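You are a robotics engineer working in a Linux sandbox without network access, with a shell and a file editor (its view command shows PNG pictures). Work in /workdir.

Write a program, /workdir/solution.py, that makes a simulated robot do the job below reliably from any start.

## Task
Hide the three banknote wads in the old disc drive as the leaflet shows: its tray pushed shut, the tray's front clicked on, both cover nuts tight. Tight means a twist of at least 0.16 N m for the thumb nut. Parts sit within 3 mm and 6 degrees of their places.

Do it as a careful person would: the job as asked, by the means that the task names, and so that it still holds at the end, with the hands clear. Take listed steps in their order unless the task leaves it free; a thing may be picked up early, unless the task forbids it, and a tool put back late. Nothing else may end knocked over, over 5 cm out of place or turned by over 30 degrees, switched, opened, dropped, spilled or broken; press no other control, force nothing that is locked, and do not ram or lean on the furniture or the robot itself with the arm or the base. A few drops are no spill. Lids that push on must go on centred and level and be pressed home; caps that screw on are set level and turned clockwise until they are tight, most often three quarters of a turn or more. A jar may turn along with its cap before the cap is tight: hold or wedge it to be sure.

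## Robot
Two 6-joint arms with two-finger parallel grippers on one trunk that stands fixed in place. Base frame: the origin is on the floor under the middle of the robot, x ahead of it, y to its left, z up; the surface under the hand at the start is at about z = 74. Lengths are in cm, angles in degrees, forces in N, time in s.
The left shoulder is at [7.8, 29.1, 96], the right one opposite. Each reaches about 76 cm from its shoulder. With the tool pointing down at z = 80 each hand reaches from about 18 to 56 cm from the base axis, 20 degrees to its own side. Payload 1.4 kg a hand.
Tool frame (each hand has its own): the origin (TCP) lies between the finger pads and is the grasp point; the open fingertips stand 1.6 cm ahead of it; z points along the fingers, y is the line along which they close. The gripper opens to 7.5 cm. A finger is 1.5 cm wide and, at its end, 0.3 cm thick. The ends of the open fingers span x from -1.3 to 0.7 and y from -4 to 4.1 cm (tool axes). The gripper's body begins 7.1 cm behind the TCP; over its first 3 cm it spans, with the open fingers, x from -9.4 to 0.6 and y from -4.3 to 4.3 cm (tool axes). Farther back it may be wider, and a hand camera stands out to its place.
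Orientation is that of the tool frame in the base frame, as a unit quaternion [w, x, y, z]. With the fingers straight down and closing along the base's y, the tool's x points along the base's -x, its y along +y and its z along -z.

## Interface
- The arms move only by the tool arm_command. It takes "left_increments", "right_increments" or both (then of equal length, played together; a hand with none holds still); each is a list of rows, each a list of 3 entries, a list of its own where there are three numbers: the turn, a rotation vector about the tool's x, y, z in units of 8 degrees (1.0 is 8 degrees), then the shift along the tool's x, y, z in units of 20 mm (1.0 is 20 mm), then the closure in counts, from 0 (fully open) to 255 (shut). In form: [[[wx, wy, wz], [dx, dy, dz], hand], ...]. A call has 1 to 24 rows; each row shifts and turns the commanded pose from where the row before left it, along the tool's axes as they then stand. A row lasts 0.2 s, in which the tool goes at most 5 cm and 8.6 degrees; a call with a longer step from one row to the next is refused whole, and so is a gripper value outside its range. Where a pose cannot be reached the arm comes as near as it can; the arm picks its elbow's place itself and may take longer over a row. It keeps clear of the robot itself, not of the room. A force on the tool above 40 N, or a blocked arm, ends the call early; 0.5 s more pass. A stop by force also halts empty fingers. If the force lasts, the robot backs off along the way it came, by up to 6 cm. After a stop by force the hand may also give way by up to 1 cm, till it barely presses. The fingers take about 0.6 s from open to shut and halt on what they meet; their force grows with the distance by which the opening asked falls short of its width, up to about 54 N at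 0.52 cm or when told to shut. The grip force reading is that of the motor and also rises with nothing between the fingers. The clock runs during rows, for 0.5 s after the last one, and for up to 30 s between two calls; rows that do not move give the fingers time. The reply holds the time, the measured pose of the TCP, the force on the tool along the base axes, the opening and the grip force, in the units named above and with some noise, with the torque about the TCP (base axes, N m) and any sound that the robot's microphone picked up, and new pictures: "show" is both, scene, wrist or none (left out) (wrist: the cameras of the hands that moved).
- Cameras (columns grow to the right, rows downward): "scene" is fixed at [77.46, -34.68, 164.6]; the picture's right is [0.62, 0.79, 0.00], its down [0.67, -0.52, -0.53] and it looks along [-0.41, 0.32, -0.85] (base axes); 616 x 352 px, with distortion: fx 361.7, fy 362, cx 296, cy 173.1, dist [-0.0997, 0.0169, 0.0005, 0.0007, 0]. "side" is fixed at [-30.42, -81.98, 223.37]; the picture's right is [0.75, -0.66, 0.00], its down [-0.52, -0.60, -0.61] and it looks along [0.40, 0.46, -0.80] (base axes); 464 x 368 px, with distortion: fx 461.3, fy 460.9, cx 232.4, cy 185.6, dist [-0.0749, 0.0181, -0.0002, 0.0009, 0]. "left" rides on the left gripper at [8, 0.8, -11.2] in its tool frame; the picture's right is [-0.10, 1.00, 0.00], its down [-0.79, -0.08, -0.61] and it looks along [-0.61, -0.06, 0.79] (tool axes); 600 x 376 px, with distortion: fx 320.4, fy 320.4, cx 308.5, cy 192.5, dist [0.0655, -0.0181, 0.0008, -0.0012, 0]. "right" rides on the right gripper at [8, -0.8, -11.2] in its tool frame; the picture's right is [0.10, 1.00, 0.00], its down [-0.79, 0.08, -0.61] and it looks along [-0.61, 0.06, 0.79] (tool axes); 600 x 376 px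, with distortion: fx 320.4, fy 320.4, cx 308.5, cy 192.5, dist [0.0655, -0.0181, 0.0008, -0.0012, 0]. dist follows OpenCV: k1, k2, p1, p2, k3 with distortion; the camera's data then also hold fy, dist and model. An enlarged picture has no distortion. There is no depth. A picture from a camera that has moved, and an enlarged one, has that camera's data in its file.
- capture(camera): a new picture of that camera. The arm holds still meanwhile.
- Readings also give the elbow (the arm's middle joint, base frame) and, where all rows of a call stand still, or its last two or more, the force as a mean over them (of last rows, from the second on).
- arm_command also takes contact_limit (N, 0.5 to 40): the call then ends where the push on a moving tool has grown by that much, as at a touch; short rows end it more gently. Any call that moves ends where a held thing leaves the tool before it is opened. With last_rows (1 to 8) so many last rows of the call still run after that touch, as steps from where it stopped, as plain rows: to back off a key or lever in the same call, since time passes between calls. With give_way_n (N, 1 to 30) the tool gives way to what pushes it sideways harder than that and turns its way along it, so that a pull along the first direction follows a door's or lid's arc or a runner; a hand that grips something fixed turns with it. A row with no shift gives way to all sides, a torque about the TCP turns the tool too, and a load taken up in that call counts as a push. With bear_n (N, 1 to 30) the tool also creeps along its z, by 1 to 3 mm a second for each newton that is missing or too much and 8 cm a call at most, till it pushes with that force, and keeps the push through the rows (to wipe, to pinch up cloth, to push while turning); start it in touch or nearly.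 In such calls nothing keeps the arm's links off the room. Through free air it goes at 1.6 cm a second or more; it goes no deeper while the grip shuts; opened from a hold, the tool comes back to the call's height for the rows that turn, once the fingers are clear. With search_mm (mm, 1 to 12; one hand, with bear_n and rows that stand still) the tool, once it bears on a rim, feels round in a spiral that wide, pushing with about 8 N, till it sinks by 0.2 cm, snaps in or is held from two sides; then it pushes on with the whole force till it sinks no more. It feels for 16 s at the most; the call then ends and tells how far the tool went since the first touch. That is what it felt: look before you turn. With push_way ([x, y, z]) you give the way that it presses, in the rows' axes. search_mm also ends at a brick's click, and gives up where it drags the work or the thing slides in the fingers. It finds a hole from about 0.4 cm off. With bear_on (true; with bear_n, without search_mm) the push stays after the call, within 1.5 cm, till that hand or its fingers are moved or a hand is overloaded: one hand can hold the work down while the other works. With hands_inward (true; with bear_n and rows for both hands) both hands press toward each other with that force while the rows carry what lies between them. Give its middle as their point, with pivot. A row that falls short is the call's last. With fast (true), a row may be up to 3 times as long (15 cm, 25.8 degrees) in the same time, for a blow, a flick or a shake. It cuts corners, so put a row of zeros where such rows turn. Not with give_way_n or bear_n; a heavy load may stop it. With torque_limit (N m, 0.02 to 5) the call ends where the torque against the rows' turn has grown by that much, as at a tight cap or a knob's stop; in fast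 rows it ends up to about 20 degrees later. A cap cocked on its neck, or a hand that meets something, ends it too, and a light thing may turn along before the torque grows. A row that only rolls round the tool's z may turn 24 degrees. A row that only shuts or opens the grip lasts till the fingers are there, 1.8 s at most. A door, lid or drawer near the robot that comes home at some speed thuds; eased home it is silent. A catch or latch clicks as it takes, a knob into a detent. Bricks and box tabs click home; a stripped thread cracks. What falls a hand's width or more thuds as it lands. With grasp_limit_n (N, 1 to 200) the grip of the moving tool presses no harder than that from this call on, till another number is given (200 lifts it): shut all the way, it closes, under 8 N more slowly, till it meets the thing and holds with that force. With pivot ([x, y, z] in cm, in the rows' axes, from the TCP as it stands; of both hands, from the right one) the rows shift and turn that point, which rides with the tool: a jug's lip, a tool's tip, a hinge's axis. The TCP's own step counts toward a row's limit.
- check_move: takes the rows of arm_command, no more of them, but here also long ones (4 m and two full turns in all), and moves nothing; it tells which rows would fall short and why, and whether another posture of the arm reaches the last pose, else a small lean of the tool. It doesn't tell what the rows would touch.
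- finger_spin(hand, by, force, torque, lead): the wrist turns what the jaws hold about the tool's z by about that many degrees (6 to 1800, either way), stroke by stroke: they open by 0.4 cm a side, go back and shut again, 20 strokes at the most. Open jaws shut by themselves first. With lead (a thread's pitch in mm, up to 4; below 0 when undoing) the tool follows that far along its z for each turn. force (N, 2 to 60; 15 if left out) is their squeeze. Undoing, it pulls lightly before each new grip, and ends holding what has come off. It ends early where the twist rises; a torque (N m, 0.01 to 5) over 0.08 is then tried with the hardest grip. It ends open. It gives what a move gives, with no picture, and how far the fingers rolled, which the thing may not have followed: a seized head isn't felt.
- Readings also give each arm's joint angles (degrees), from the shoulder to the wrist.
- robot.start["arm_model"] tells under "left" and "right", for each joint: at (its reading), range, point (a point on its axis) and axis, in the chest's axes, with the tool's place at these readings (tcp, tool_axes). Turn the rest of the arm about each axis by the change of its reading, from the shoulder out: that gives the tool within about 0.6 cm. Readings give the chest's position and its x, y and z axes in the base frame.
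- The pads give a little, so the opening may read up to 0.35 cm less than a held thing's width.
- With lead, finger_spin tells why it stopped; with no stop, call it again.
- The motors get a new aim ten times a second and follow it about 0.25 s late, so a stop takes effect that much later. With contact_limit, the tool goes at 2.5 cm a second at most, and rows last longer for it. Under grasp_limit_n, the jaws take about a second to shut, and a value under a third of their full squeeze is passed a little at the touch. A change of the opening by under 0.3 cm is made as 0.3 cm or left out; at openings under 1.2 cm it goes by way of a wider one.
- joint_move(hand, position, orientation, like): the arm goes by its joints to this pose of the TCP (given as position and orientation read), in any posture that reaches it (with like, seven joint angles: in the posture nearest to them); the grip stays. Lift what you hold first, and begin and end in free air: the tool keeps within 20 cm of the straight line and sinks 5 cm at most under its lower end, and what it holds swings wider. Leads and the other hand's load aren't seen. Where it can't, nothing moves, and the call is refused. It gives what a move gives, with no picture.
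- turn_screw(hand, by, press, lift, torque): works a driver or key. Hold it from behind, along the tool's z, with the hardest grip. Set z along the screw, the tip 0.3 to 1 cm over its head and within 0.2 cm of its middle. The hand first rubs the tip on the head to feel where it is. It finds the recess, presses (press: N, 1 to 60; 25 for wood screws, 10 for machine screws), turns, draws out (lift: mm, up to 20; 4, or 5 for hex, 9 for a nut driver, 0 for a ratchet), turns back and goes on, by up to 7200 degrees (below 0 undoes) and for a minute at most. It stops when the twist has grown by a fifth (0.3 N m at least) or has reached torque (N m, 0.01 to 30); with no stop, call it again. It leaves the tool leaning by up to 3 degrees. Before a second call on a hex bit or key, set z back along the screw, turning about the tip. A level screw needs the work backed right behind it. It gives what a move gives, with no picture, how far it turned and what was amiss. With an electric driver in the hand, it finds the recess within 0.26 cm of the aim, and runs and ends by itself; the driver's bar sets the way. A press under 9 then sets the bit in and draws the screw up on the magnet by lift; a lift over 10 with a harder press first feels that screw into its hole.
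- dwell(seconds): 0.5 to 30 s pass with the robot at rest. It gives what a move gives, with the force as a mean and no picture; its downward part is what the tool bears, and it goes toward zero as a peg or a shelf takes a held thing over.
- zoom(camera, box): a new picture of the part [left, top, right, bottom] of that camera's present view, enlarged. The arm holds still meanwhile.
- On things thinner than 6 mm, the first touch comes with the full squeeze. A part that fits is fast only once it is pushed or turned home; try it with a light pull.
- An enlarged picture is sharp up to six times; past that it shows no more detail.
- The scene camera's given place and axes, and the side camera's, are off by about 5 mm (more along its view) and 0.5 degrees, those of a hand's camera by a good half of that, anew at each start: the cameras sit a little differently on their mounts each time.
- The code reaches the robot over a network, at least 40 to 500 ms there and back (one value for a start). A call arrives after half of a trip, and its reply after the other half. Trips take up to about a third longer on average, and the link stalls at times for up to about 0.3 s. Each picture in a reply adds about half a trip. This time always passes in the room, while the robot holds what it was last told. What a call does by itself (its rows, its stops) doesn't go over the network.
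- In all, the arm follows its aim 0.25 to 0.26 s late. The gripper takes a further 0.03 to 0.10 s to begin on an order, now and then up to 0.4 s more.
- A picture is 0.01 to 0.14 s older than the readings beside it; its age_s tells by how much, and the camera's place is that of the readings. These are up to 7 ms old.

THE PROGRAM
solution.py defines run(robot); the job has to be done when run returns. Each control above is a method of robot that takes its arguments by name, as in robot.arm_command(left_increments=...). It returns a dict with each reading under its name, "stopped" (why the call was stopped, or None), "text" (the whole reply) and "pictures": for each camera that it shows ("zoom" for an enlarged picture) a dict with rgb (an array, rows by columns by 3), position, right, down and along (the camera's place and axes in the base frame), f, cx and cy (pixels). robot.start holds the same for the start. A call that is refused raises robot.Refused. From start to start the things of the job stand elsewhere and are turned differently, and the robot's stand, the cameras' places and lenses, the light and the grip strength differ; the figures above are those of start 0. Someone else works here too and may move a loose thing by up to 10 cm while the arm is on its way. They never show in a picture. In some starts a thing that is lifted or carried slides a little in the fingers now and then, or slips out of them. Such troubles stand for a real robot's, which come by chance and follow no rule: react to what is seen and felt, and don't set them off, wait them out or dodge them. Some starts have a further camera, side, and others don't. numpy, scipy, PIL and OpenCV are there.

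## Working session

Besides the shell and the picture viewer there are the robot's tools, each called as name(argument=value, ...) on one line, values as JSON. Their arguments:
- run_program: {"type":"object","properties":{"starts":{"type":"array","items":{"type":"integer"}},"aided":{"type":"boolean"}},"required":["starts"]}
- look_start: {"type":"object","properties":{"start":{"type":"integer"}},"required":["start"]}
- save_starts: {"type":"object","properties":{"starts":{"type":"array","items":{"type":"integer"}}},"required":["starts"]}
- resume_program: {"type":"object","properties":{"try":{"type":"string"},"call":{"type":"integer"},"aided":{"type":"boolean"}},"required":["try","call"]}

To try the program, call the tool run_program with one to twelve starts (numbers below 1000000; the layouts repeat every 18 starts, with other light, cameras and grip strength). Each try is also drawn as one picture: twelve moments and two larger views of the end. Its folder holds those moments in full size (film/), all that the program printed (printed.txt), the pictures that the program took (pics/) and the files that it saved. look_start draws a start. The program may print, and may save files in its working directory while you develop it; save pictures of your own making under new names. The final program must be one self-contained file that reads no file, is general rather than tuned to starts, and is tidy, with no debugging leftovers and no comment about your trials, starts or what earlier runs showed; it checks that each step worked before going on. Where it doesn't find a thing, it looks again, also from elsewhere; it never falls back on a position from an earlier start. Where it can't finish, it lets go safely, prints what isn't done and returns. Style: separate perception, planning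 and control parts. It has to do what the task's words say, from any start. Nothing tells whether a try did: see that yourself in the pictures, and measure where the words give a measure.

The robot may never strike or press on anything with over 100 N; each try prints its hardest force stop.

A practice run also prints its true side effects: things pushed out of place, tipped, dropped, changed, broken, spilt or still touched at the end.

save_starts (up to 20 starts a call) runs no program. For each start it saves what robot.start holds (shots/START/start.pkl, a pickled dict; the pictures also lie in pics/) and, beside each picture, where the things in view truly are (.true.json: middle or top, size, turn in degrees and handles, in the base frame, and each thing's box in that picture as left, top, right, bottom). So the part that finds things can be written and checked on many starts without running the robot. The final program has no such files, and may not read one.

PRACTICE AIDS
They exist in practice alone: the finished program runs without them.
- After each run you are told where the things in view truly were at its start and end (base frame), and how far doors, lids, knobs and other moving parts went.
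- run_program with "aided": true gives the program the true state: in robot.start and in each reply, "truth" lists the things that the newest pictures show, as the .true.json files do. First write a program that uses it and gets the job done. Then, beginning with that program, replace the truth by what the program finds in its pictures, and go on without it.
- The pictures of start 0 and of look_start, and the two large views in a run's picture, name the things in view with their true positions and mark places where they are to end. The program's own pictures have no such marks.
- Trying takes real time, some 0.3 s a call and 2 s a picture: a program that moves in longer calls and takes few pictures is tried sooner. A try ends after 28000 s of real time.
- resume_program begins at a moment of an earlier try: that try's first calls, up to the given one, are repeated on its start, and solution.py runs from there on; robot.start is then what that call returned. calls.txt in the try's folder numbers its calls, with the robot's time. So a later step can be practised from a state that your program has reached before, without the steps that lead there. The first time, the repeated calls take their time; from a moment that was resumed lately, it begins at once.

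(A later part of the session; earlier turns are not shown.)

```bash
cd /workdir && cat src/g_plan.py src/h_arm.py
```

```text
# ======================================================================================================================
# Planning
# ======================================================================================================================

COMFORT = np.array([10, 10, 35, 8, 10, 12, 8])
PITCHES, COVER_PITCHES = np.arange(-10, 51, 5), np.arange(-20, 46, 5)
BLINDING_PITCH = 35  # beyond this lean, a held cover hides the drive from the hand's camera
FIRST_TURN, TIGHT = -48, 0.16


def front_holds(rest, places):
    """Holds from above on the tray front as it lies in this way, at these places along it."""
    width, _, height = np.ptp(apply(rest, FRONT.corners), axis=0)
    return [(inverse(rest) @ flat_pose(0, y, height - 0.76, yaw), width) for y in places for yaw in (90, 270)]


def make_parts():
    """The loose parts in the leaflet's order."""
    def holds(height, widths, step=90):
        return [(flat_pose(0, 0, height, yaw), widths[yaw // 90 % len(widths)]) for yaw in range(0, 360, step)]

    on_stand = (pose((0, 0, STAND_HEIGHT)),)
    on_handle = [(flat_pose(0, y, 1.6, yaw), 1.82) for y in (0, -2.6, 2.6) for yaw in (90, 270)]
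    return [*(Part("thick wad", THICK_WAD, pose((0, y, 0.26)), holds(0.2, (5.08, 6.48)), 15, [(0, 0, 2.2), (0, 0, 0.85)])
              for y in POCKETS),
            Part("circuit card", CARD, pose((0, -0.6, 1.5)), holds(0.35, (2.8,), 30), 25,
                 [(0, 0.3, 2.8), (0, 0.25, 1.0), (0, 0, 0.95)], on_stand),
            Part("slim wad", SLIM_WAD, pose((0, TRAY_MIDDLE, 3.05)), holds(0.12, (5.08, 6.48)), 15,
                 [(0, 0, 2.0), (0, 0, 0.6)], on_stand),
            Part("tray front", FRONT, flat_pose(0, -10.66, 3.44, -90), front_holds(UPRIGHT, (0,)), 25,
                 [(0, -0.4, 2.3), (0, -0.25, 0.8), (0, 0, 0.75)], (UPRIGHT, FACE_UP, FACE_DOWN, UPSIDE_DOWN), 360),
            Part("cover", COVER, pose((0, 0.17, 3.0)), on_handle, 50, [(-6, 0, 3.2), (0, 0, 3.0), (0, 0, 1.5)], symmetry=360),
            *(Part("thumb nut", NUT, pose((x, y, 4.4)), holds(0.35, (2.3,), 30), 60, [(0, 0, 2.2), (0, 0, 1.25)], symmetry=0)
              for x, y in STUDS)]


def pitched(pitch):
    """The tool leaning by pitch toward +x, with the pads' middle over the origin and its lowest point at height 0."""
    R = turn(y=-pitch) @ DOWN
    lowest = (finger_points(0, 1, FINGER_SECTIONS[:1, 0]) @ R.T)[:, 2].min()
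    return pose((-(R @ PAD_MIDDLE)[0], 0, -lowest), R)


def strain(arm, tools):
    """A cost for each tool pose that grows toward the arm's limits, the trunk, the other arm and barred postures."""
    shape, tools = np.shape(tools)[:-2], np.reshape(tools, (-1, 4, 4))
    joints = arm.filter.joints(tools)
    room = np.c_[arm.kinematics.room(joints), 3 * room_from_trunk(arm.kinematics.forward(joints))]
    cost = (np.maximum(0, 1 - room / COMFORT) ** 2).sum(-1) * 4 + np.where(room.min(-1) < 2, np.inf, 0)
    cost += sum(5 * np.exp(-((joints - posture) ** 2).sum(-1) / 25 ** 2) for posture in arm.barred)
    across = -np.sign(arm.kinematics.points[0, 1]) * apply(inverse(arm.filter.base), tools[:, :3, 3])[:, 1]
    return (cost + (np.maximum(0, across - 8) / 6) ** 2).reshape(shape)


class Grasp:
    """A way for one arm to hold a part: the tool's pose in the part and the width between the pads."""

    def __init__(self, arm, frame, width, pitch):
        self.arm, self.frame, self.width, self.pitch = arm, frame, width, pitch
        self.tool = frame @ pitched(pitch)
        self.cost = (pitch / 28) ** 2 + 0.3 * (width > 6) + 0.3 * abs(frame[1, 3])
        self.wide, self.loose = min(WIDEST, width + 1.5), min(WIDEST, width + 0.8)

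    def fits(self, opening):
        return abs(opening + 0.1 - self.width) < 0.4

    def is_free(self, scene, part, place, opening):
        """Whether the gripper has room with the part at this place; its tips may come near the floor."""
        points = apply(place @ self.tool, gripper_points(opening))
        low = points[:, 2] < points[:, 2].min() + 0.7
        return scene.clearance(points[low], part) > -0.05 and scene.clearance(points[~low], part) > 0.25

    def gets_round(self, scene, part, place):
        """Whether the fingers have room to go round the part at this place, if need be opened less wide."""
        if not self.is_free(scene, part, place, self.wide):
            self.wide = self.loose
        return self.is_free(scene, part, place, self.wide)


class Planner:
    """Chooses grasps, resting places, viewpoints and routes."""

    def __init__(self, arms, scene):
        self.arms, self.scene = arms, scene

    def grasps(self, holds, pitches=PITCHES):
        return [Grasp(arm, frame, width, pitch) for arm in self.arms for frame, width in holds for pitch in pitches]

    def grasps_on(self, part):
        if part.shape is not COVER:
            return self.grasps(part.holds)
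        grasps = self.grasps(part.holds, COVER_PITCHES)
        for grasp in grasps:
            grasp.cost += 3 * (grasp.pitch > BLINDING_PITCH)
        return grasps

    def costs(self, grasps, places):
        """What each grasp costs with the part at each of these places."""
        costs = np.tile([grasp.cost for grasp in grasps], (len(places), 1))
        for arm in self.arms:
            own = [k for k, grasp in enumerate(grasps) if grasp.arm is arm]
            tools = np.array(places)[:, None] @ np.array([grasps[k].tool for k in own]).reshape(-1, 4, 4)
            costs[:, own] += strain(arm, tools) + np.where(np.isinf(strain(arm, raised(tools, 6))), np.inf, 0)
        return costs

    def leg(self, part, grasps, start, ends, lift=0.0, twist=0.0, onward=0.0):
        """The cheapest way to carry a part from start to one of ends in one grasp: cost, grasp and end.

        The fingers let go lift above the end, after a twist about the vertical. A held part needs no start.
        onward is what each end costs afterwards.
        """
        stations = [ends, np.array(ends) @ flat_pose(0, 0, 0, twist)] + [[start]] * (start is not None)
        costs = sum(self.costs(grasps, places) for places in stations) / 2 + np.reshape(onward, (-1, 1))
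        for end, k in zip(*np.unravel_index(np.argsort(costs, axis=None), costs.shape)):
            grasp = grasps[k]
            if np.isinf(costs[end, k]):
                break
            if ((start is None or grasp.gets_round(self.scene, part, start))
                    and grasp.is_free(self.scene, part, raised(ends[end], lift), grasp.loose)):
                return costs[end, k], grasp, ends[end]
        return np.inf, None, None

    def bare_places(self, part, yaws):
        """Places on the board where the part could lie with room round it."""
        margin, step = (1.2, 1) if part.shape is COVER else (2.0, 2)
        cells = grid(np.arange(-30.0, 30), np.arange(-55.0, 55))
        bare = (abs(self.scene.surface(cells, part)) < 0.05).reshape(60, 110)
        half = abs(part.shape.corners).max(0)
        footprint = grid(*(np.linspace(-r, r, int(2 * r) + 2) for r in half[:2] + margin), [0])
        places = []
        for x, y, yaw in grid(np.arange(-15.0, 9, step), np.arange(-39.0, 34, step), yaws):
            row, column = np.round(apply(flat_pose(x + 30, y + 55, 0, yaw), footprint)[:, :2]).astype(int).T
            if bare[row.clip(0, 59), column.clip(0, 109)].all():
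                places.append(flat_pose(x, y, 0, yaw))
        return places

    def transfer(self, part):
        """The next carry toward a part's goal: a grasp, and the goal or a place on the board to change the grasp."""
        grasps, goals = self.grasps_on(part), part.goals(yaw_of(part.pose))
        ending = self.ending(part)
        cost, grasp, place = self.leg(part, grasps, part.pose, goals, *ending)
        if cost > 3:
            rest = pose((0, 0, -part.shape.corners[:, 2].min()))
            stops = [stop @ rest for stop in self.bare_places(part, range(0, 360, 30) if part.symmetry else (0,))]
            there = self.costs(grasps, stops) / 2 if stops else np.zeros((0, len(grasps)))
            totals = 2 + ((there + self.costs(grasps, [part.pose]) / 2).min(1)
                          + (there + self.costs(grasps, goals).min(0)).min(1))
            for k in np.argsort(totals)[:8]:
                if totals[k] < cost:
                    first, second = self.leg(part, grasps, part.pose, [stops[k]]), self.leg(part, grasps, stops[k], goals, *ending)
                    if first[1] is not None and second[0] + 1 < cost:
                        return first[1], stops[k], False
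        return grasp, place, True

    @staticmethod
    def still_suits(part, place):
        """Whether a held part, as it has come to sit in the fingers, can still be put at this place."""
        meant, actual = strain(part.holder, raised(place, 1) @ np.array([part.grasp.tool, inverse(part.pose)]))
        return actual < meant + 0.8 and not part.is_unsure()

    def goal_in_hand(self, part):
        """The goal that a held part can be taken to in its present grasp, or None."""
        goals = [goal for goal in part.goals(yaw_of(part.holder.tool @ part.pose)) if self.still_suits(part, goal)]
        if tilt_of(part.grasp.frame) > 45 or not goals:
            return None
        cost, _, goal = self.leg(part, [part.grasp], None, goals, *self.ending(part))
        return goal if cost < 10 else None

    def place_aside(self, part):
        """A place on the board where a held part can be laid down."""
        rest = pose(R=part.rest_at(inverse(part.grasp.frame))[:3, :3])
        rest = raised(rest, -apply(rest, part.shape.corners)[:, 2].min())
        places = [place @ rest for place in self.bare_places(part, range(0, 360, 30))]
        if not places:
            return None
        grasps = self.grasps_on(part)
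        onward = (self.costs(grasps, places) / 2 + self.costs(grasps, part.goals()).min(0)).min(1)
        return self.leg(part, [part.grasp], None, places, onward=np.minimum(onward, 8))[2]

    @staticmethod
    def ending(part):
        return 0.4 * (part.shape is FRONT), FIRST_TURN * (part.shape is NUT)

    def poke(self, places, headings):
        """The best way to touch these places, one after the other, with shut fingers."""
        grasps = self.grasps([(flat_pose(0, 0, 0, heading), 0.0) for heading in headings])
        return grasps[self.costs(grasps, places).sum(0).argmin()]

    def turn_over(self, front):
        """How to give the lying front a quarter turn: two hands' grasps, and its place in the air as it changes hands.

        Where it lies too awkwardly for that, only a grasp to lay it elsewhere is returned.
        """
        def costs(grasps):
            tools = in_base[:, None] @ np.array([grasp.tool for grasp in grasps])
            outward = -tools[..., 1, 2] * [np.sign(grasp.arm.kinematics.points[0, 1]) for grasp in grasps]
            return np.where((outward > 0.35) & (tools[..., 2, 2] < -0.45), self.costs(grasps, places), np.inf)

        rest, pitches = front.rest_at(front.pose), np.arange(-10, 31, 10)
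        gives = [grasp for grasp in self.grasps(front_holds(rest, (-5.3, 5.3)), pitches)
                 if grasp.gets_round(self.scene, front, front.pose)]
        takes = self.grasps(front_holds(FACE_UP if rest is UPSIDE_DOWN else UPRIGHT, (0,)), pitches)
        in_base = np.array([flat_pose(x, y, 87, yaw) @ pose(R=turn(y=tilt) @ rest[:3, :3]) for x, y, yaw, tilt
                            in grid((28, 34, 40), (-6, 0, 6), np.arange(0, 360, 15), (-52, -38, 38, 52))])
        places = self.arms[0].filter.base @ in_base
        if gives:
            totals = (costs(gives) + self.costs(gives, [front.pose]))[:, :, None] + costs(takes)[:, None]
            for row, k, m in zip(*np.unravel_index(np.argsort(totals, axis=None)[:3000], totals.shape)):
                if np.isfinite(totals[row, k, m]) and self.can_meet((gives[k], takes[m]), places[row]):
                    return gives[k], takes[m], places[row]
        grasps = self.grasps(front_holds(rest, (0, -2.7, 2.7, -5.3, 5.3)))
        return self.leg(front, grasps, front.pose, [raised(front.pose, 5)])[1], None, None

    def can_meet(self, grasps, place):
        """Whether two hands have room to come at a part in this place, and to draw back from it."""
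        first, second = (apply(place @ grasp.tool, gripper_points(grasp.wide + 1)) for grasp in grasps)
        return (grasps[0].arm is not grasps[1].arm and np.linalg.norm(first[:, None] - second, axis=2).min() > 2
                and all(strain(grasp.arm, place @ grasp.tool @ pose((0, 0, -10))) < 4 for grasp in grasps)
                and self.scene.clearance(np.vstack([first, second])) > 1.9)

    def stroke(self, nut):
        """A grasp on a nut that stands on its stud, the heading to start from and how far to turn in one go."""
        grasps, headings = self.grasps(nut.holds[:1]), np.arange(180, -181, -10)
        places = [nut.goal @ flat_pose(0, 0, 0, heading) for heading in headings]
        costs = self.costs(grasps, places)
        for row, k in zip(*np.nonzero(np.isfinite(costs))):
            if not grasps[k].is_free(self.scene, nut, places[row], grasps[k].wide):
                costs[row, k] = np.inf
        cost, first, count, k = min((costs[first:first + count + 1, k].max() + 20 / count, first, count, k)
                                    for first in range(len(headings) - 3) for k in range(len(grasps))
                                    for count in range(3, min(16, len(headings) - first)))
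        return (grasps[k], headings[first], 10 * count) if np.isfinite(cost) else (None, None, None)

    def viewpoint(self, points, eye, arms=None):
        """An arm and a tool pose with its camera at eye, from which these points are seen clear of the fingers."""
        angles = grid(np.arange(-165, 180, 15), np.arange(-20, 51, 7), (-24, -12, 0, 12, 24))
        tools = np.array([pose(eye, turn(z=yaw) @ turn(y=-pitch) @ turn(x=roll) @ DOWN) @ pose(-CAMERA_PLACE)
                          for yaw, pitch, roll in angles])
        x, y, z = np.moveaxis((np.array(points) - eye) @ tools[:, :3, :3], -1, 0)
        ahead, aside = np.degrees(np.arctan2(-x, z)), np.degrees(np.arctan2(y, np.hypot(x, z)))
        hidden = (np.maximum(0, abs(ahead - 21) - 9) / 3) ** 2 + (np.maximum(0, abs(aside) - 28) / 4) ** 2
        costs = hidden.mean(1) + ((angles[:, 1:] / 35) ** 2).sum(1)
        options = [(cost, arm, tool) for arm in arms or self.arms for cost, tool in zip(costs + strain(arm, tools), tools)]
        for cost, arm, tool in sorted(options, key=lambda option: option[0]):
            if cost < 15 and self.scene.clearance(apply(tool, gripper_points(WIDEST))) > 1.5:
                return arm, tool
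        return None, None

    def route(self, arm, target, load=None):
        """Tool poses to target that keep the gripper and its load above all that stands between."""
        points = gripper_points(arm.opening)
        if load is not None:
            points = np.vstack([points, load.body().corners()])
        start = arm.tool
        sweep = np.vstack([apply(tool, points)[:, :2] for tool in (start, target)])
        height = max(body.corners()[:, 2].max() for body in self.scene.near(sweep, 4, load) + [Body(COVER)]) + 1.5

        def clear(tool):
            return raised(tool, max(0.0, height - apply(tool, points)[:, 2].min()))

        for _ in range(5):
            first, last = arm.filter.joints(np.array([clear(start), clear(target)]))
            across = [clear(arm.filter.tool(joints)) for joints in np.linspace(first, last, int(abs(last - first).max() / 4) + 2)]
            if room_from_trunk(arm.kinematics.forward(arm.filter.joints(np.array(across)))).min() > 0.6:
                break
            height += 2.5
        return line(start, across[0]) + across[1:] + line(across[-1], target)

# ======================================================================================================================
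# Control
# ======================================================================================================================

class Mishap(Exception):
    """Something went otherwise than planned; the step is taken up again from what is then seen."""


class Arm:
    """Moves one arm along joint paths and knows where its tool truly is.

    Each joint's aim leads by the joint's friction. Commands are relative, so the aim is only reckoned; what the arm
    falls short by in free air, through drift or a load, goes to correct the reckoning.
    """

    PLAY = np.array([0.36, 0.85, 0.6, 0.37, 0.42, 0.38])
    ONSET = np.array([0.18, 0.05, 0.19, 0.22, 0.13, 0.15])
    EFFORT = np.array([0.24, 0.1, 0.24, 0.09, 0.07, 0.03])
    WEIGHTS = np.array([1, 1, 0.6, 0.14, 0.14, 0.2])
    STIFFNESS = np.radians([80, 80, 80, 40, 10, 10])

    def __init__(self, robot, name, world):
        start = robot.start
        chest = pose(start["chest position"], np.transpose(start["chest axes"]))
        self.robot, self.name = robot, name
        self.kinematics = Kinematics(start["arm_model"][name], chest)
        self.filter = PoseFilter(self.kinematics, inverse(world))
        self.snapped, self.barred = False, []
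        self._read(start)
        self.aim, self.closure = self.joints, 0

    def _read(self, reply):
        w, *vector = reply[self.name + "_orientation"]
        self.read_pose = pose(reply[self.name + "_position"], Rotation.from_quat([*vector, w]).as_matrix())
        self.joints = self.kinematics.solve(self.read_pose)
        self.opening, self.reply = reply[self.name + "_opening"], reply
        self.snapped |= "snap" in str(reply.get("heard"))

    @property
    def lean(self):
        return np.clip((self.aim - self.joints) / self.PLAY, -1, 1)

    @property
    def tool(self):
        return self.filter.tool(self.joints, self.lean)

    def jacobian(self, point=(0, 0, 0)):
        """The motion of a point of the tool, along the world's axes, for one degree of each joint."""
        return adjoint(pose(R=self.tool[:3, :3]) @ pose(-np.array(point))) @ self.kinematics.jacobian(self.joints)

    def send(self, aims, pace=1.0, **options):
        """Commands these joint aims one after the other."""
        if np.min(aims, axis=0)[2] < min(self.kinematics.straight_elbow + 7, self.aim[2] - 1):
            raise self.impasse("the pose is out of reach")
        poses = [self.kinematics.forward(self.aim)]
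        for aim in np.clip(aims, *(self.kinematics.limits + (0.7, -0.7)).T):
            twist = twist_between(poses[-1], self.kinematics.forward(aim))
            count = int(max(np.linalg.norm(twist[:3]) / 3.5, np.linalg.norm(twist[3:]) / 7) / pace) + 1
            poses += list(self.kinematics.forward(np.linspace(self.aim, aim, count + 1)[1:]))
            self.aim = aim
        twists = [twist_between(a, b) for a, b in zip(poses, poses[1:])]
        rows = [[list(twist[3:] / 8), list(twist[:3] / 2), self.closure] for twist in twists]
        for first in range(0, len(rows), 24):
            self._read(self.robot.arm_command(**{self.name + "_increments": rows[first:first + 24]}, **options))
            if self.reply["stopped"] or "out of reach" in self.reply["text"]:
                self.aim = self.joints
                raise Mishap(self.reply["stopped"]) if self.reply["stopped"] else self.impasse("the arm fell short")

    def impasse(self, reason):
        """A mishap that makes later plans keep away from the present posture."""
        self.barred.append(self.joints)
        return Mishap(reason)

    def lead(self, step):
        """How far ahead of a joint its aim must lie for it to make this step."""
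        return self.PLAY * np.tanh(step / self.ONSET)

    def _adapt(self, wanted, most):
        """Takes a share of what the joints are short of off the reckoned aim, more of a large lag. Returns the change."""
        size = np.linalg.norm(self.WEIGHTS * (self.jacobian() @ (wanted - self.joints)))
        change = (self.joints - wanted) * np.clip(size - 0.1, 0.25, most) / max(1.0, size)
        self.aim = self.aim + change
        return change

    def follow(self, tools, pace=1.0, free=True, **options):
        """Goes through these tool poses as far as it reaches; free tells that nothing is touched at their end."""
        postures = self.kinematics.solve(self.kinematics.forward(self.filter.joints(np.array(tools))), bend=12)
        aims, drift = [], 0.0
        for step, posture in zip(np.diff(np.vstack([self.joints, postures]), axis=0), postures):
            drift = 0.5 * drift + step
            aims.append(posture + self.lead(drift))
        self.send(aims, pace, **options)
        if free:
            self._adapt(postures[-1], 0.8)

    def glide(self, target, pace=1.0):
        self.follow(line(self.tool, target, 1.5 * pace), pace)

    def nudge(self, offset, wrench=np.zeros(6)):
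        """A small move along the world's axes with a force (N) and a torque (N m). Returns the posture meant."""
        J = self.jacobian()
        weighted = J * self.WEIGHTS[:, None]
        effort = self.EFFORT * np.exp(-np.linalg.norm(offset * self.WEIGHTS) / 0.4)
        step = np.linalg.solve(weighted.T @ weighted + np.diag(effort ** 2 + 1e-6), weighted.T @ (offset * self.WEIGHTS))
        torques = self.jacobian(PAD_MIDDLE).T @ np.r_[np.degrees(wrench[:3]) / 100, wrench[3:]]
        wanted = self.joints + step
        self.send([wanted + self.lead(step) + torques / self.STIFFNESS])
        return wanted

    @staticmethod
    def aside(offset, radius):
        """How far an offset moves the rim of a thing with this radius sideways."""
        return np.hypot(np.hypot(*offset[:2]), radius * np.radians(offset[5]))

    def settle(self, target, within=0.06, radius=3.0, tries=10):
        """Brings the tool to a nearby pose, as closely as it can in so many tries."""
        if np.linalg.norm(offset_between(self.tool, target)[:2]) > 2:
            self.glide(target, 0.5)
        adapted = np.zeros(6)
        for count in range(11):
            offset = offset_between(self.tool, target)
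            upright = abs(offset[2]) + radius * np.radians(np.hypot(*offset[3:5]))
            if self.aside(offset, radius) < within and upright < 2.2 * within:
                return
            if count >= tries and np.linalg.norm(offset[:3]) < 0.45:
                return
            if np.linalg.norm(offset[:2]) > 2.5:
                break
            offset[2] = max(offset[2], 0.7 * offset[2] - 0.15)
            adapted += self._adapt(self.nudge(offset), 0.25)
        self.aim = self.aim - adapted
        self.relax()
        raise self.impasse("the hand does not get where it should be")

    def lower(self, target, radius, within=0.08):
        """Sinks toward target in short steps, each only while over it, till it is there or blocked.

        Returns the height that is left.
        """
        stalls, side_push = 0, np.zeros(6)
        for count in range(24):
            offset = offset_between(self.tool, target)
            if offset[2] > -0.03 or stalls >= 5:
                break
            over = self.aside(offset, radius) < within * 1.04 ** count
            if stalls:
                side_push[:2] = np.clip(0.7 * side_push[:2] + 6 * offset[:2], -3, 3)
            offset[2] = max(offset[2] - 0.05, -0.3 if over or stalls else -0.02)
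            height = self.tool[2, 3]
            self.nudge(offset, side_push * (stalls > 0))
            if self.tool[2, 3] < height - 0.08:
                stalls = 0
            elif offset[2] < -0.05:
                stalls += 1
        return self.tool[2, 3] - target[2, 3]

    def push(self, target, way, most, stride=0.5):
        """Pushes toward target along a way, harder while nothing yields, up to most newtons or a snap.

        Returns the distance that is left.
        """
        force, way, snapped = 0.0, np.array(way, float), self.snapped
        for _ in range(80):
            offset = offset_between(self.tool, target)
            left = offset[:3] @ way
            if left < 0.03 or force > most or self.snapped != snapped:
                break
            step = min(left, stride)
            offset[:3] -= way * (left - step)
            self.nudge(offset, np.r_[way * force, 0, 0, 0])
            gone = left - offset_between(self.tool, target)[:3] @ way
            force = max(0.0, force + (1.0 + 0.12 * force) * np.clip(1 - gone / step, -1, 1))
        return left

    def bear(self, target, sink, press, torque=0.0):
        """Steps toward target in all but height, sinking a little, pressing down and twisting clockwise."""
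        offset = offset_between(self.tool, target)
        offset[2] = -sink
        self.nudge(offset, np.array([0, 0, -press, 0, 0, -torque]))

    def is_tied(self):
        """Whether what the hand holds stays down under a light pull."""
        start = self.tool
        for pull in (0, 1.5, 2.5, 3):
            self.bear(start, -0.13, -pull)
            if self.tool[2, 3] > start[2, 3] + 0.35:
                return False
        return True

    def turn_against(self, tools, torque):
        """Goes through these tool poses till the twist against them has grown by torque. Returns whether it did."""
        try:
            self.follow(tools, free=False, torque_limit=torque)
        except Mishap:
            return True
        return self.twist_about(apply(self.tool, PAD_MIDDLE)) > torque + 0.1

    def wring(self, point, enough):
        """Twists clockwise about the vertical through point, harder and harder. Returns the twist that is withstood."""
        start, angle, twists = self.tool, 0.0, [0.0, 0.0]
        for torque in np.minimum(np.arange(0.25, 0.8, 0.03), 0.55):
            self.bear(flat_pose(*point, angle - 1) @ pose(-point) @ start, 0.02, 2, torque)
            angle = offset_between(start, self.tool)[5]
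            twists.append(self.twist_about(point))
            if np.mean(twists[-3:]) > enough or angle < -45:
                break
        return np.mean(twists[-3:])

    def twist_about(self, point):
        """The torque on the tool about the vertical through this point."""
        force, torque = (np.array(self.reply[self.name + kind]) for kind in ("_contact_force", "_wrist_torque"))
        return torque[2] + np.cross(self.tool[:3, 3] - point, self.filter.base[:3, :3] @ force)[2] / 100

    def relax(self):
        self.send([self.joints])

    def open(self, opening):
        self.closure = int(np.clip(round(255 * (1 - opening / WIDEST)), 0, 255))
        self.send([self.aim])

    def shut(self, squeeze):
        self.closure = 255
        self.send([self.aim], grasp_limit_n=squeeze)

    def picture(self):
        """A picture from the hand's camera, with fresh readings. The joints' leads are eased so that none slips later."""
        self.send([self.aim - 0.5 * self.lean * self.PLAY], show="wrist")
        return self.reply["pictures"][self.name]
```

```bash
cd /workdir && cat src/f_find.py
```

```text
class Part:
    """A loose part: what it looks like, how it is held and put in, and what is known of where it is.

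    holds: frames in the part, each at the fingertips' lowest point with y along their closing, and the width there.
    approach: the offsets from the goal by which it is brought in. rests: the ways it can lie on a level surface.
    The last look either has seen it, or shows that it is gone, or can't tell. A missed part has to be searched for;
    it has stayed if it is then found where it was.
    """

    def __init__(self, name, shape, goal, holds, squeeze, approach, rests=(np.eye(4),), symmetry=180):
        self.name, self.shape, self.goal, self.rests, self.symmetry = name, shape, goal, rests, symmetry
        self.holds, self.squeeze, self.approach = holds, squeeze, np.array(approach, float)
        self.radius = np.linalg.norm(shape.points[:, :2], axis=1).max()
        self.pose, self.doubt, self.grasp, self.tone, self.last_view = None, None, None, None, None
        self.seen = self.gone = self.missed = self.stayed = self.inspected = self.slid = False

    @property
    def holder(self):
        return self.grasp and self.grasp.arm

    def rest_at(self, place):
        """The way of lying that comes nearest to this pose."""
        return max(self.rests, key=lambda rest: rest[2, :3] @ place[2, :3])

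    def levelled(self, place):
        """This pose without its lean."""
        rest = self.rest_at(place)
        return flat_pose(*place[:3, 3], yaw_of(place @ inverse(rest))) @ pose(R=rest[:3, :3])

    def trade(self, other):
        """Swaps what is known of this part and of one that looks like it."""
        for name in ("pose", "doubt", "tone"):
            mine = getattr(self, name)
            setattr(self, name, getattr(other, name))
            setattr(other, name, mine)

    def body(self, slack=None):
        return Body(self.shape, self.pose, None if slack is None else self.doubt + slack, self.holder is not None)

    def stand(self):
        """The room taken by the rails that the part lies on at first."""
        (x0, y0, _), (x1, y1, _) = self.shape.corners[[0, -1]]
        return Body(Shape([((x0, x1), (y0, y1), (-STAND_HEIGHT, -0.05), WOOD)]), self.pose)

    def is_unsure(self):
        """Whether it has slid in the hand and is too slender for the hand's camera to tell just how."""
        return self.slid and self.shape is FRONT

    def lying_spread(self, place, shift, lift, tilt, yaw):
        """The covariance, along the part's axes, of a part that lies on a level surface."""
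        A = adjoint(pose(R=place[:3, :3].T))
        return A @ spread((shift, shift, lift), (tilt, tilt, yaw if self.symmetry else 0.1)) @ A.T

    def held_spread(self, slide):
        """The covariance, along the part's axes, of a part that may have slid so far between the pads."""
        A = adjoint(inverse(self.pose) @ pose(PAD_MIDDLE))
        return A @ spread(np.array([1, 0.3, 1]) * slide, np.array([3, 12, 3]) * slide) @ A.T

    def goals(self, yaw=0.0):
        """The poses that count as its goal: any turn of a round part, else the one nearest to this yaw."""
        if not self.symmetry:
            return [self.goal @ flat_pose(0, 0, 0, angle) for angle in range(0, 360, 30)]
        flip = self.shape is CARD and abs(wrap(yaw - yaw_of(self.goal))) > 90
        return [self.goal @ flat_pose(0, 0, 0, 180 * flip)]


class Scene:
    """The board, the drive with its tray, the loose parts and the stands that some of them lay on."""

    def __init__(self, parts):
        self.parts, self.tray_out, self.stands = parts, TRAY_TRAVEL, []

    def fixed(self):
        tray = pose((0, -self.tray_out, 0))
        return [Body(BOARD), Body(DRIVE), Body(TRAY, tray), Body(TRAY_BED, tray)]

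    def lying(self, but=None):
        return [part for part in self.parts if part is not but and part.pose is not None and part.holder is None]

    def solids(self, but=None):
        return self.fixed() + [part.body() for part in self.lying(but)]

    def near(self, points, margin, but):
        """The solids that come within margin of the box round these points."""
        low, high = points.min(0) - margin, points.max(0) + margin
        outlines = ((body, body.corners()[:, :len(low)]) for body in self.solids(but) + self.stands)
        return [body for body, outline in outlines if (outline.min(0) < high).all() and (outline.max(0) > low).all()]

    def settled(self, part, place):
        """The pose in which a part comes to lie if it is let down from this level one: it may lean on things."""
        box = apply(pose(R=flat_pose(0, 0, 0, -yaw_of(place))[:3, :3] @ place[:3, :3]), part.shape.corners)
        spots = apply(flat_pose(*place[:3, 3], yaw_of(place)), grid(*(steps(r - 0.3, 0.25) for r in box.max(0)[:2]), [0]))
        eye = place[:3, 3] - UP * 2000
        rays = unit(spots - eye)
        underside = eye[2] + rays[:, 2] * part.shape.cast(apply(inverse(place), eye), rays @ place[:3, :3])[0]
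        lifts = np.c_[spots[:, :2] - place[:2, 3], self.surface(spots[:, :2], part) - underside]
        planes = ConvexHull(np.vstack([lifts[np.isfinite(underside)], -50 * UP])).equations
        *normal, offset = min(planes[planes[:, 2] > 0.05], key=lambda plane: -plane[3] / plane[2])
        tilt = np.degrees(np.cross(UP, normal)) * (normal[2] < 0.999)
        return pose(place[:3, 3] - UP * offset / normal[2], turn(*tilt) @ place[:3, :3])

    def clearance(self, points, but=None):
        """Least distance, up to 2 cm, from these points to the table, anything on it, the leaflet or the wall."""
        x, y, z = points.T
        room = min(z.min() + BOARD_THICKNESS, (BOARD_X[1] + 2.5 + 0.5 * z - x).min(), BOARD_Y[1] + 9 - y.max())
        return min(2.0, room, *(body.shape.distance(apply(inverse(body.pose), points)).min()
                                for body in self.near(points, 2, but)))

    def surface(self, places, but=None):
        """Height of what lies uppermost at each of these places (x, y)."""
        heights, eye = np.full(len(places), -BOARD_THICKNESS), np.r_[np.mean(places, axis=0), 2000]
        rays = unit(np.c_[places, np.zeros(len(places))] - eye)
        for body in self.near(places, 0.5, but):
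            back = inverse(body.pose)
            depth = body.shape.cast(apply(back, eye), rays @ back[:3, :3].T)[0]
            heights = np.maximum(heights, eye[2] + depth * rays[:, 2])
        return heights


def locate_board(picture, scene):
    """The world's pose in the robot's base frame, from a fixed camera, and how well it matches."""
    camera, height = camera_pose(picture), TABLE_TOP + BOARD_THICKNESS
    view = View(picture, inverse(pose((47, 0, height))) @ camera)
    A = adjoint(inverse(view.carrier))
    doubt = A @ spread((25, 25, 0.1), (0.05, 0.05, 15)) @ A.T + spread(0.6, 0.5)
    match = register(view, scene.solids(), doubt, 24, steps(15, 3), heights=(0,), tries=5)
    world, eye = camera @ inverse(view.carrier), camera[:3, 3]
    middle = eye + (world[:3, 3] - eye) * (height - eye[2]) / (world[2, 3] - eye[2])
    return flat_pose(*middle, yaw_of(world)), match


def tone(view, body, others):
    """A body's colour, as logarithms of red and blue over green less those of the board.

    It is None where most of the body is hidden or would look like what lies behind it, as black does on shaded steel.
    """
    pixels = view.pixels(apply(view.to_camera(body), body.shape.corners))
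    pixels = grid(*np.linspace(pixels.min(0), pixels.max(0), 36).T)
    rays = unit(np.c_[(pixels - view.centre) / view.focal, np.ones(len(pixels))])
    (depth, paint), (other_depth, other_paint) = view.cast([body], rays), view.cast(others, rays)
    within = view.shows(pixels) & np.isfinite(depth)
    alike = (abs(paint - other_paint).sum(1) < 30) | ((other_paint == STEEL).all(1) & (body.shape is FRONT))
    own = within & (depth < other_depth) & ~alike
    places = grid(np.arange(*BOARD_X, 1.3)[1:-1], np.arange(*BOARD_Y, 1.3)[1:-1], [0])
    board, bare = view.colours(Body(BOARD), places, [*others, body])
    if own.sum() < max(30, 0.35 * within.sum()) or bare.sum() < 20:
        return None
    colour = np.log((np.median(view.sample(pixels[None])[0][own], axis=0) + 1) / (np.median(board[bare], axis=0) + 1))
    return colour[[0, 2]] - colour[1]


def yellowness(colour):
    return colour[0] + 0.4 * colour[1]


def looks_like(part, colour):
    """Tells the black front from a shadow on the blue board, and a wad from one of the other colour."""
    if colour is None:
        return False
    if part.shape is FRONT:
        return colour[0] - colour[1] > 0.2
    if part.shape in (THICK_WAD, SLIM_WAD):
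        return colour[1] < -0.25 and (part.tone is None or abs(yellowness(colour) - yellowness(part.tone)) < 0.12)
    return True


def sort_wads(first, second, slim):
    """Makes the yellowest of the three wads the slim one, and the thick one nearer to the tray the first."""
    yellowest = max((first, second, slim), key=lambda wad: yellowness(wad.tone))
    if yellowest is not slim:
        yellowest.trade(slim)
        for wad in (yellowest, slim):
            wad.pose = flat_pose(*wad.pose[:2, 3], 0, yaw_of(wad.pose)) @ wad.rests[0]
            wad.doubt = wad.doubt + wad.lying_spread(wad.pose, 0.2, 0.1, 0.2, 1)
    if first.pose[1, 3] > second.pose[1, 3]:
        first.trade(second)


def numerals_side(view, body):
    """Above zero if a wad's dark numerals lie on its -x side, as in the leaflet."""
    (near, near_seen), (far, far_seen) = (
        view.colours(body, grid(side * np.arange(1.3, 2.3, 0.1), steps(1.9, 0.1), body.shape.high[-1:, 2]), [body])
        for side in SIDES)
    seen = near_seen & far_seen
    return np.log(far[seen, 0].mean() / near[seen, 0].mean()) if seen.sum() > 100 else 0.0


def candidates(view, part, scene, centre, reach, highest):
    """Likely places of a part within reach of centre, from a coarse scan of the view."""
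    found, tile = [], 14.0
    for middle in centre + grid(*(steps(max(0.0, r - tile / 2), tile) for r in np.broadcast_to(reach, 2))):
        local = apply(inverse(view.camera), np.c_[middle + grid(steps(5, 2.5), steps(5, 2.5)), np.zeros(25)])
        shown = (local[:, 2] > 3) & view.shows(view.pixels(local))
        if shown.sum() < 2:
            continue
        seen_at, distance = apply(view.camera, local[shown]).mean(0), np.linalg.norm(local[shown], axis=1).mean()
        small = view.reduced(int(np.ceil(min(part.radius, 6) * view.focal[0] / distance / 45)))
        step = 2.5 * distance / small.focal[0]
        places = middle + grid(steps(tile / 2, step), steps(tile / 2, step))
        places = np.c_[places, scene.surface(places, part)]
        places = places[(places[:, 2] < highest) & (places[:, 0] < BOARD_X[1] - 1)]
        yaws = np.arange(0, min(180, part.symmetry + 1), 9 if part.radius < 6 else 6)
        for yaw, rest in itertools.product(yaws, part.rests[:3]) if len(places) else ():
            body = Body(part.shape, flat_pose(*seen_at, yaw) @ rest)
            edges = body.edges(small, [body, Body(GROUND)]).thinned(50)
            scores = small.scan([edges], (places - seen_at) @ view.camera[:3, :3])
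            found += [(scores[k], flat_pose(*places[k], yaw)) for k in peaks(scores, places, 2, part.radius)]
    if not found:
        return []
    apart = np.array([np.r_[place[:2, 3], part.radius / 2 * np.cos(np.radians(2 * yaw_of(place) + (0, 90)))]
                      for _, place in found])
    return [found[k][1] for k in peaks([score for score, _ in found], apart, 6, 0.5 * part.radius)]


def fit_part(view, part, scene, place, tilt=0.2):
    """Fits a part that lies near this pose, with the camera held fixed."""
    tilt += min(8.0, tilt_of(place @ inverse(part.rest_at(place))))
    on_stand = part.rests[0][2, 3] > -part.shape.corners[:, 2].min()
    body = Body(part.shape, place, part.lying_spread(place, 1.0, 0.03 + 0.2 * on_stand + tilt / 12, tilt, 8))
    track(view, [body], spread(1e-3, 1e-3), (7, 5, 3, 2, 1.5), scene.solids(part))
    return body


def let_down(view, part, scene, place):
    """Where a part comes to lie that shows in the view as it would at this level pose."""
    eye, sights = view.camera[:3, 3], apply(place, part.shape.corners) - view.camera[:3, 3]
    for _ in range(3):
        corners = apply(scene.settled(part, place), part.shape.corners)
        seen = eye + sights * (corners[:, 2:] - eye[2]) / sights[:, 2:]
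        before, after = ((points - points.mean(0)) @ (1, 1j, 0) for points in (corners, seen))
        place = pose(seen.mean(0), turn(z=np.angle(np.vdot(before, after), deg=True))) @ shifted(place, -corners.mean(0))
    return scene.settled(part, place)


def fit_any_way_up(view, part, scene, place):
    """The best fit of a part near this pose in each of the ways it can lie."""
    asides, floor = (-0.5, 0, 0.5) if len(part.rests) > 1 else (0,), place @ inverse(part.rest_at(place))
    return [max((fit_part(view, part, scene, floor @ flat_pose(aside, 0, 0, yaw) @ rest) for aside in asides),
                key=lambda body: body.evidence) for rest in part.rests for yaw in (0, 180)]


def fit_lengthwise(view, part, scene, place):
    """The best fit of a long part that may lie some way off this pose along its length."""
    level = part.levelled(place)
    return max((fit_part(view, part, scene, scene.settled(part, level @ pose((0, along, 0)))) for along in steps(7, 0.7)),
               key=lambda body: body.evidence)


def is_seen_through(view, body, solids):
    """Whether the view shows edges that the body would hide if it were truly there."""
    hidden, found = 0.0, 0.0
    for solid in solids:
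        edges = solid.edges(view, solids)
        local = apply(view.to_camera(solid), edges.points)
        behind = view.cast([body], unit(local))[0] < np.linalg.norm(local, axis=1) - 0.02
        hidden += edges.in_picture(view)[2][behind].sum()
        found += edges.search(view, 1.5)[2][behind].sum()
    return found > 0.55 * hidden + 2


def search(view, part, scene, centre, reach, highest=0.1):
    """The best fit of a part within reach of centre, on a surface no higher than highest, or None."""
    def plausible(body):
        if view.share_shown(body) < (0.45 if part.radius > 7 else 0.8):
            return False
        solids = scene.solids(part)
        return (looks_like(part, tone(view, body, solids)) and not is_seen_through(view, body, solids)
                and scene.clearance(apply(body.pose, np.vstack([part.shape.points, inside])), part) > -0.45)

    inside, fits = (part.shape.corners + part.shape.corners.mean(0) * 9) / 10, []
    for place, rest in itertools.product(candidates(view, part, scene, centre, reach, highest), part.rests[:3]):
        level = fit_part(view, part, scene, place @ rest)
        leaning = fit_part(view, part, scene, let_down(view, part, scene, place @ rest), 12) if highest > 1 else level
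        fits.append(leaning if leaning.match > level.match + 0.06 else level)
    for body in sorted(fits, key=lambda fit: -fit.evidence):
        if body.match < 0.4 or not plausible(body):
            continue
        if part.shape is FRONT:
            body = fit_lengthwise(view, part, scene, body.pose)
        if part.symmetry > 180:
            body = max([body, *fit_any_way_up(view, part, scene, body.pose)], key=lambda fit: fit.evidence)
        if part.shape in (THICK_WAD, SLIM_WAD) and numerals_side(view, body) < 0:
            body = fit_part(view, part, scene, body.pose @ flat_pose(0, 0, 0, 180))
        if body.match > (0.5 if part.shape is FRONT else 0.6):
            return body
    return None


class Eye:
    """A hand's camera. Each look tells where the hand and the parts in view truly are."""

    BOARD_SLACK = spread((0.1, 0.1, 0.02), (0.05, 0.05, 0.4))

    def __init__(self, arm, other, scene, picture):
        self.arm, self.other, self.scene = arm, other, scene
        self.mount = find_mount(picture, inverse(arm.read_pose) @ camera_pose(picture), arm.opening)[0]
        self.view, self.match = None, 0.0

    def look(self, picture):
        """Takes in a picture. Returns False if it shows the scene otherwise than expected."""
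        arm = self.arm
        expected, doubt = arm.filter.expect(arm.joints, arm.lean)
        self.view = view = View(picture, expected, self.mount)
        view.hide_gripper(arm.opening)
        view.hide_other_hand(self.other.tool, self.other.opening)
        fixed = self.scene.fixed()
        fixed[0].spread = self.BOARD_SLACK
        parts = {part: part.body(part.held_spread(0.03) if part.holder else part.lying_spread(part.pose, 0.05, 0.02, 0.1, 0.4))
                 for part in self.scene.parts if part.pose is not None and part.holder in (None, arm) and not part.missed}
        for part, body in parts.items():
            if body.held:
                self._find_in_hand(part, body, fixed)
        bodies = fixed + [body for body in parts.values() if view.share_shown(body) > 0]
        self.match = self._place_camera(bodies, doubt)
        in_shade = any(body.held and body.shape is COVER for body in bodies)
        placed = self.match >= (0.3 if in_shade else 0.4)
        if placed:
            arm.filter.learn(view.carrier, view.doubt)
        else:
            view.carrier = expected
        for part, body in parts.items():
            if placed or body.held:
                self._note(part, body)
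        may_be_hidden = any(part.missed and part.radius > 9 for part in self.scene.parts)
        return placed or may_be_hidden or sum(body.seen for body in bodies if not body.held) < 50

    def _find_in_hand(self, part, body, fixed):
        """Looks further afield for a held part, unless it looks just as it did in the last view."""
        def fit(place, slide, reaches=(7, 5, 3, 2, 1.5)):
            trial = Body(part.shape, place, part.doubt + part.held_spread(slide), held=True)
            track(self.view, [trial], spread(1e-3, 1e-3), reaches, fixed)
            return trial

        earlier, part.last_view = part.last_view, self.view
        if earlier is not None and self.view.likeness(earlier, body) > 0.8:
            return
        staying, about = fit(part.pose, 0.06, (3, 2, 1.5)), pose(PAD_MIDDLE)
        slides = [about @ pose((x, 0, z), turn(y=angle)) @ inverse(about)
                  for x, z, angle in grid((-0.5, 0, 0.5), (0, 0.5), (-12, 0, 12))]
        best = max((fit(slide @ part.pose, 0.4) for slide in slides), key=lambda trial: trial.match)
        if best.match > max(0.4, staying.match + 0.12):
            body.pose, body.spread = best.pose, part.doubt + part.held_spread(0.3)
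            part.slid |= abs(best.corners() - part.body().corners()).max() > 0.45
        else:
            body.pose, body.spread = staying.pose, part.doubt + part.held_spread(0.06)

    def _place_camera(self, bodies, doubt):
        view, resting = self.view, [body for body in bodies if not body.held]
        sigma = np.sqrt(np.diag(doubt))
        reach = 2.5 * (sigma[:3].max() + np.radians(sigma[3:].max()) * max(0.0, view.carrier[2, 3]))
        expected, places = view.carrier, [body.pose for body in bodies]
        if reach < 0.6:
            track(view, bodies, doubt)
            if overall_match(resting) > 0.55:
                return overall_match(resting)
            view.carrier = expected
            for body, place in zip(bodies, places):
                body.pose = place
        wide = reach > 2.5
        register(view, bodies, doubt, np.clip(reach, 1.2, 7), steps(2.5 * sigma[3:].max() - 2, 3) if wide else (0,),
                 heights=(-2, 0, 2) if wide else (-0.5, 0.5), coarse=2 if wide else 1, tries=5 if wide else 3)
        return overall_match(resting)

    def _note(self, part, body):
        part.seen = body.match > 0.45 and body.seen > 1.5 * part.radius
        part.gone = body.match < 0.2 and body.seen > 18
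        if part.seen:
            part.pose, part.doubt = body.pose, body.doubt


def find(views, part, scene, centre, reach, highest=0.1, wary=True):
    """Searches these views for a part and notes its best fit. Returns whether there is one.

    Any dark gap looks a little like the black front, so a wary search asks for more evidence of it.
    """
    fits = [(search(view, part, scene, np.array(centre, float), reach, highest), view) for view in views]
    fits = [(body, view) for body, view in fits if body is not None and body.evidence > 20 * (wary and part.shape is FRONT)]
    if fits:
        body, view = max(fits, key=lambda fit: fit[0].evidence)
        part.stayed = part.missed and np.linalg.norm((body.pose - part.pose)[:3, 3]) < 0.4
        part.pose, part.doubt = body.pose, body.doubt + part.lying_spread(body.pose, 0.25, 0.05, 0.2, 1.5)
        part.seen, part.gone, part.missed, part.inspected = True, False, False, False
        part.tone = tone(view, body, scene.solids(part)) if part.tone is None else part.tone
    return bool(fits)


def find_in_air(view, part, scene, place):
    """Where a view shows a part that the other hand holds out at about this place."""
    fits = [Body(part.shape, moved(place, np.r_[aside, 0, 0, 0, 0, 0]), spread(0.35, 2)) for aside in (-0.4, 0, 0.4)]
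    for body in fits:
        track(view, [body], spread(1e-3, 1e-3), (10, 7, 5, 3, 2), scene.solids(), [view.carrier, place])
    best = max(fits, key=lambda body: body.evidence)
    return best.pose if best.match > 0.5 else place


def find_tray(view, scene):
    """How far the tray stands out of the drive, and how well it matches there."""
    board, drive, tray, bed = scene.fixed()
    shifts = np.outer(scene.tray_out - np.arange(0, TRAY_TRAVEL + 0.1, 0.1), (0, 1, 0))
    scores = view.scan([body.edges(view, [board, drive, tray, bed]) for body in (tray, bed)], shifts @ view.camera[:3, :3])
    tray.pose = bed.pose = shifted(tray.pose, shifts[scores.argmax()])
    tray.spread = bed.spread = spread((0.03, 0.5, 0.03), 0.1)
    match = track(view, [tray, bed], spread(1e-3, 1e-3), others=[board, drive])
    return -np.average([tray.pose[1, 3], bed.pose[1, 3]], weights=[1 / tray.doubt[1, 1], 1 / bed.doubt[1, 1]]), match
```

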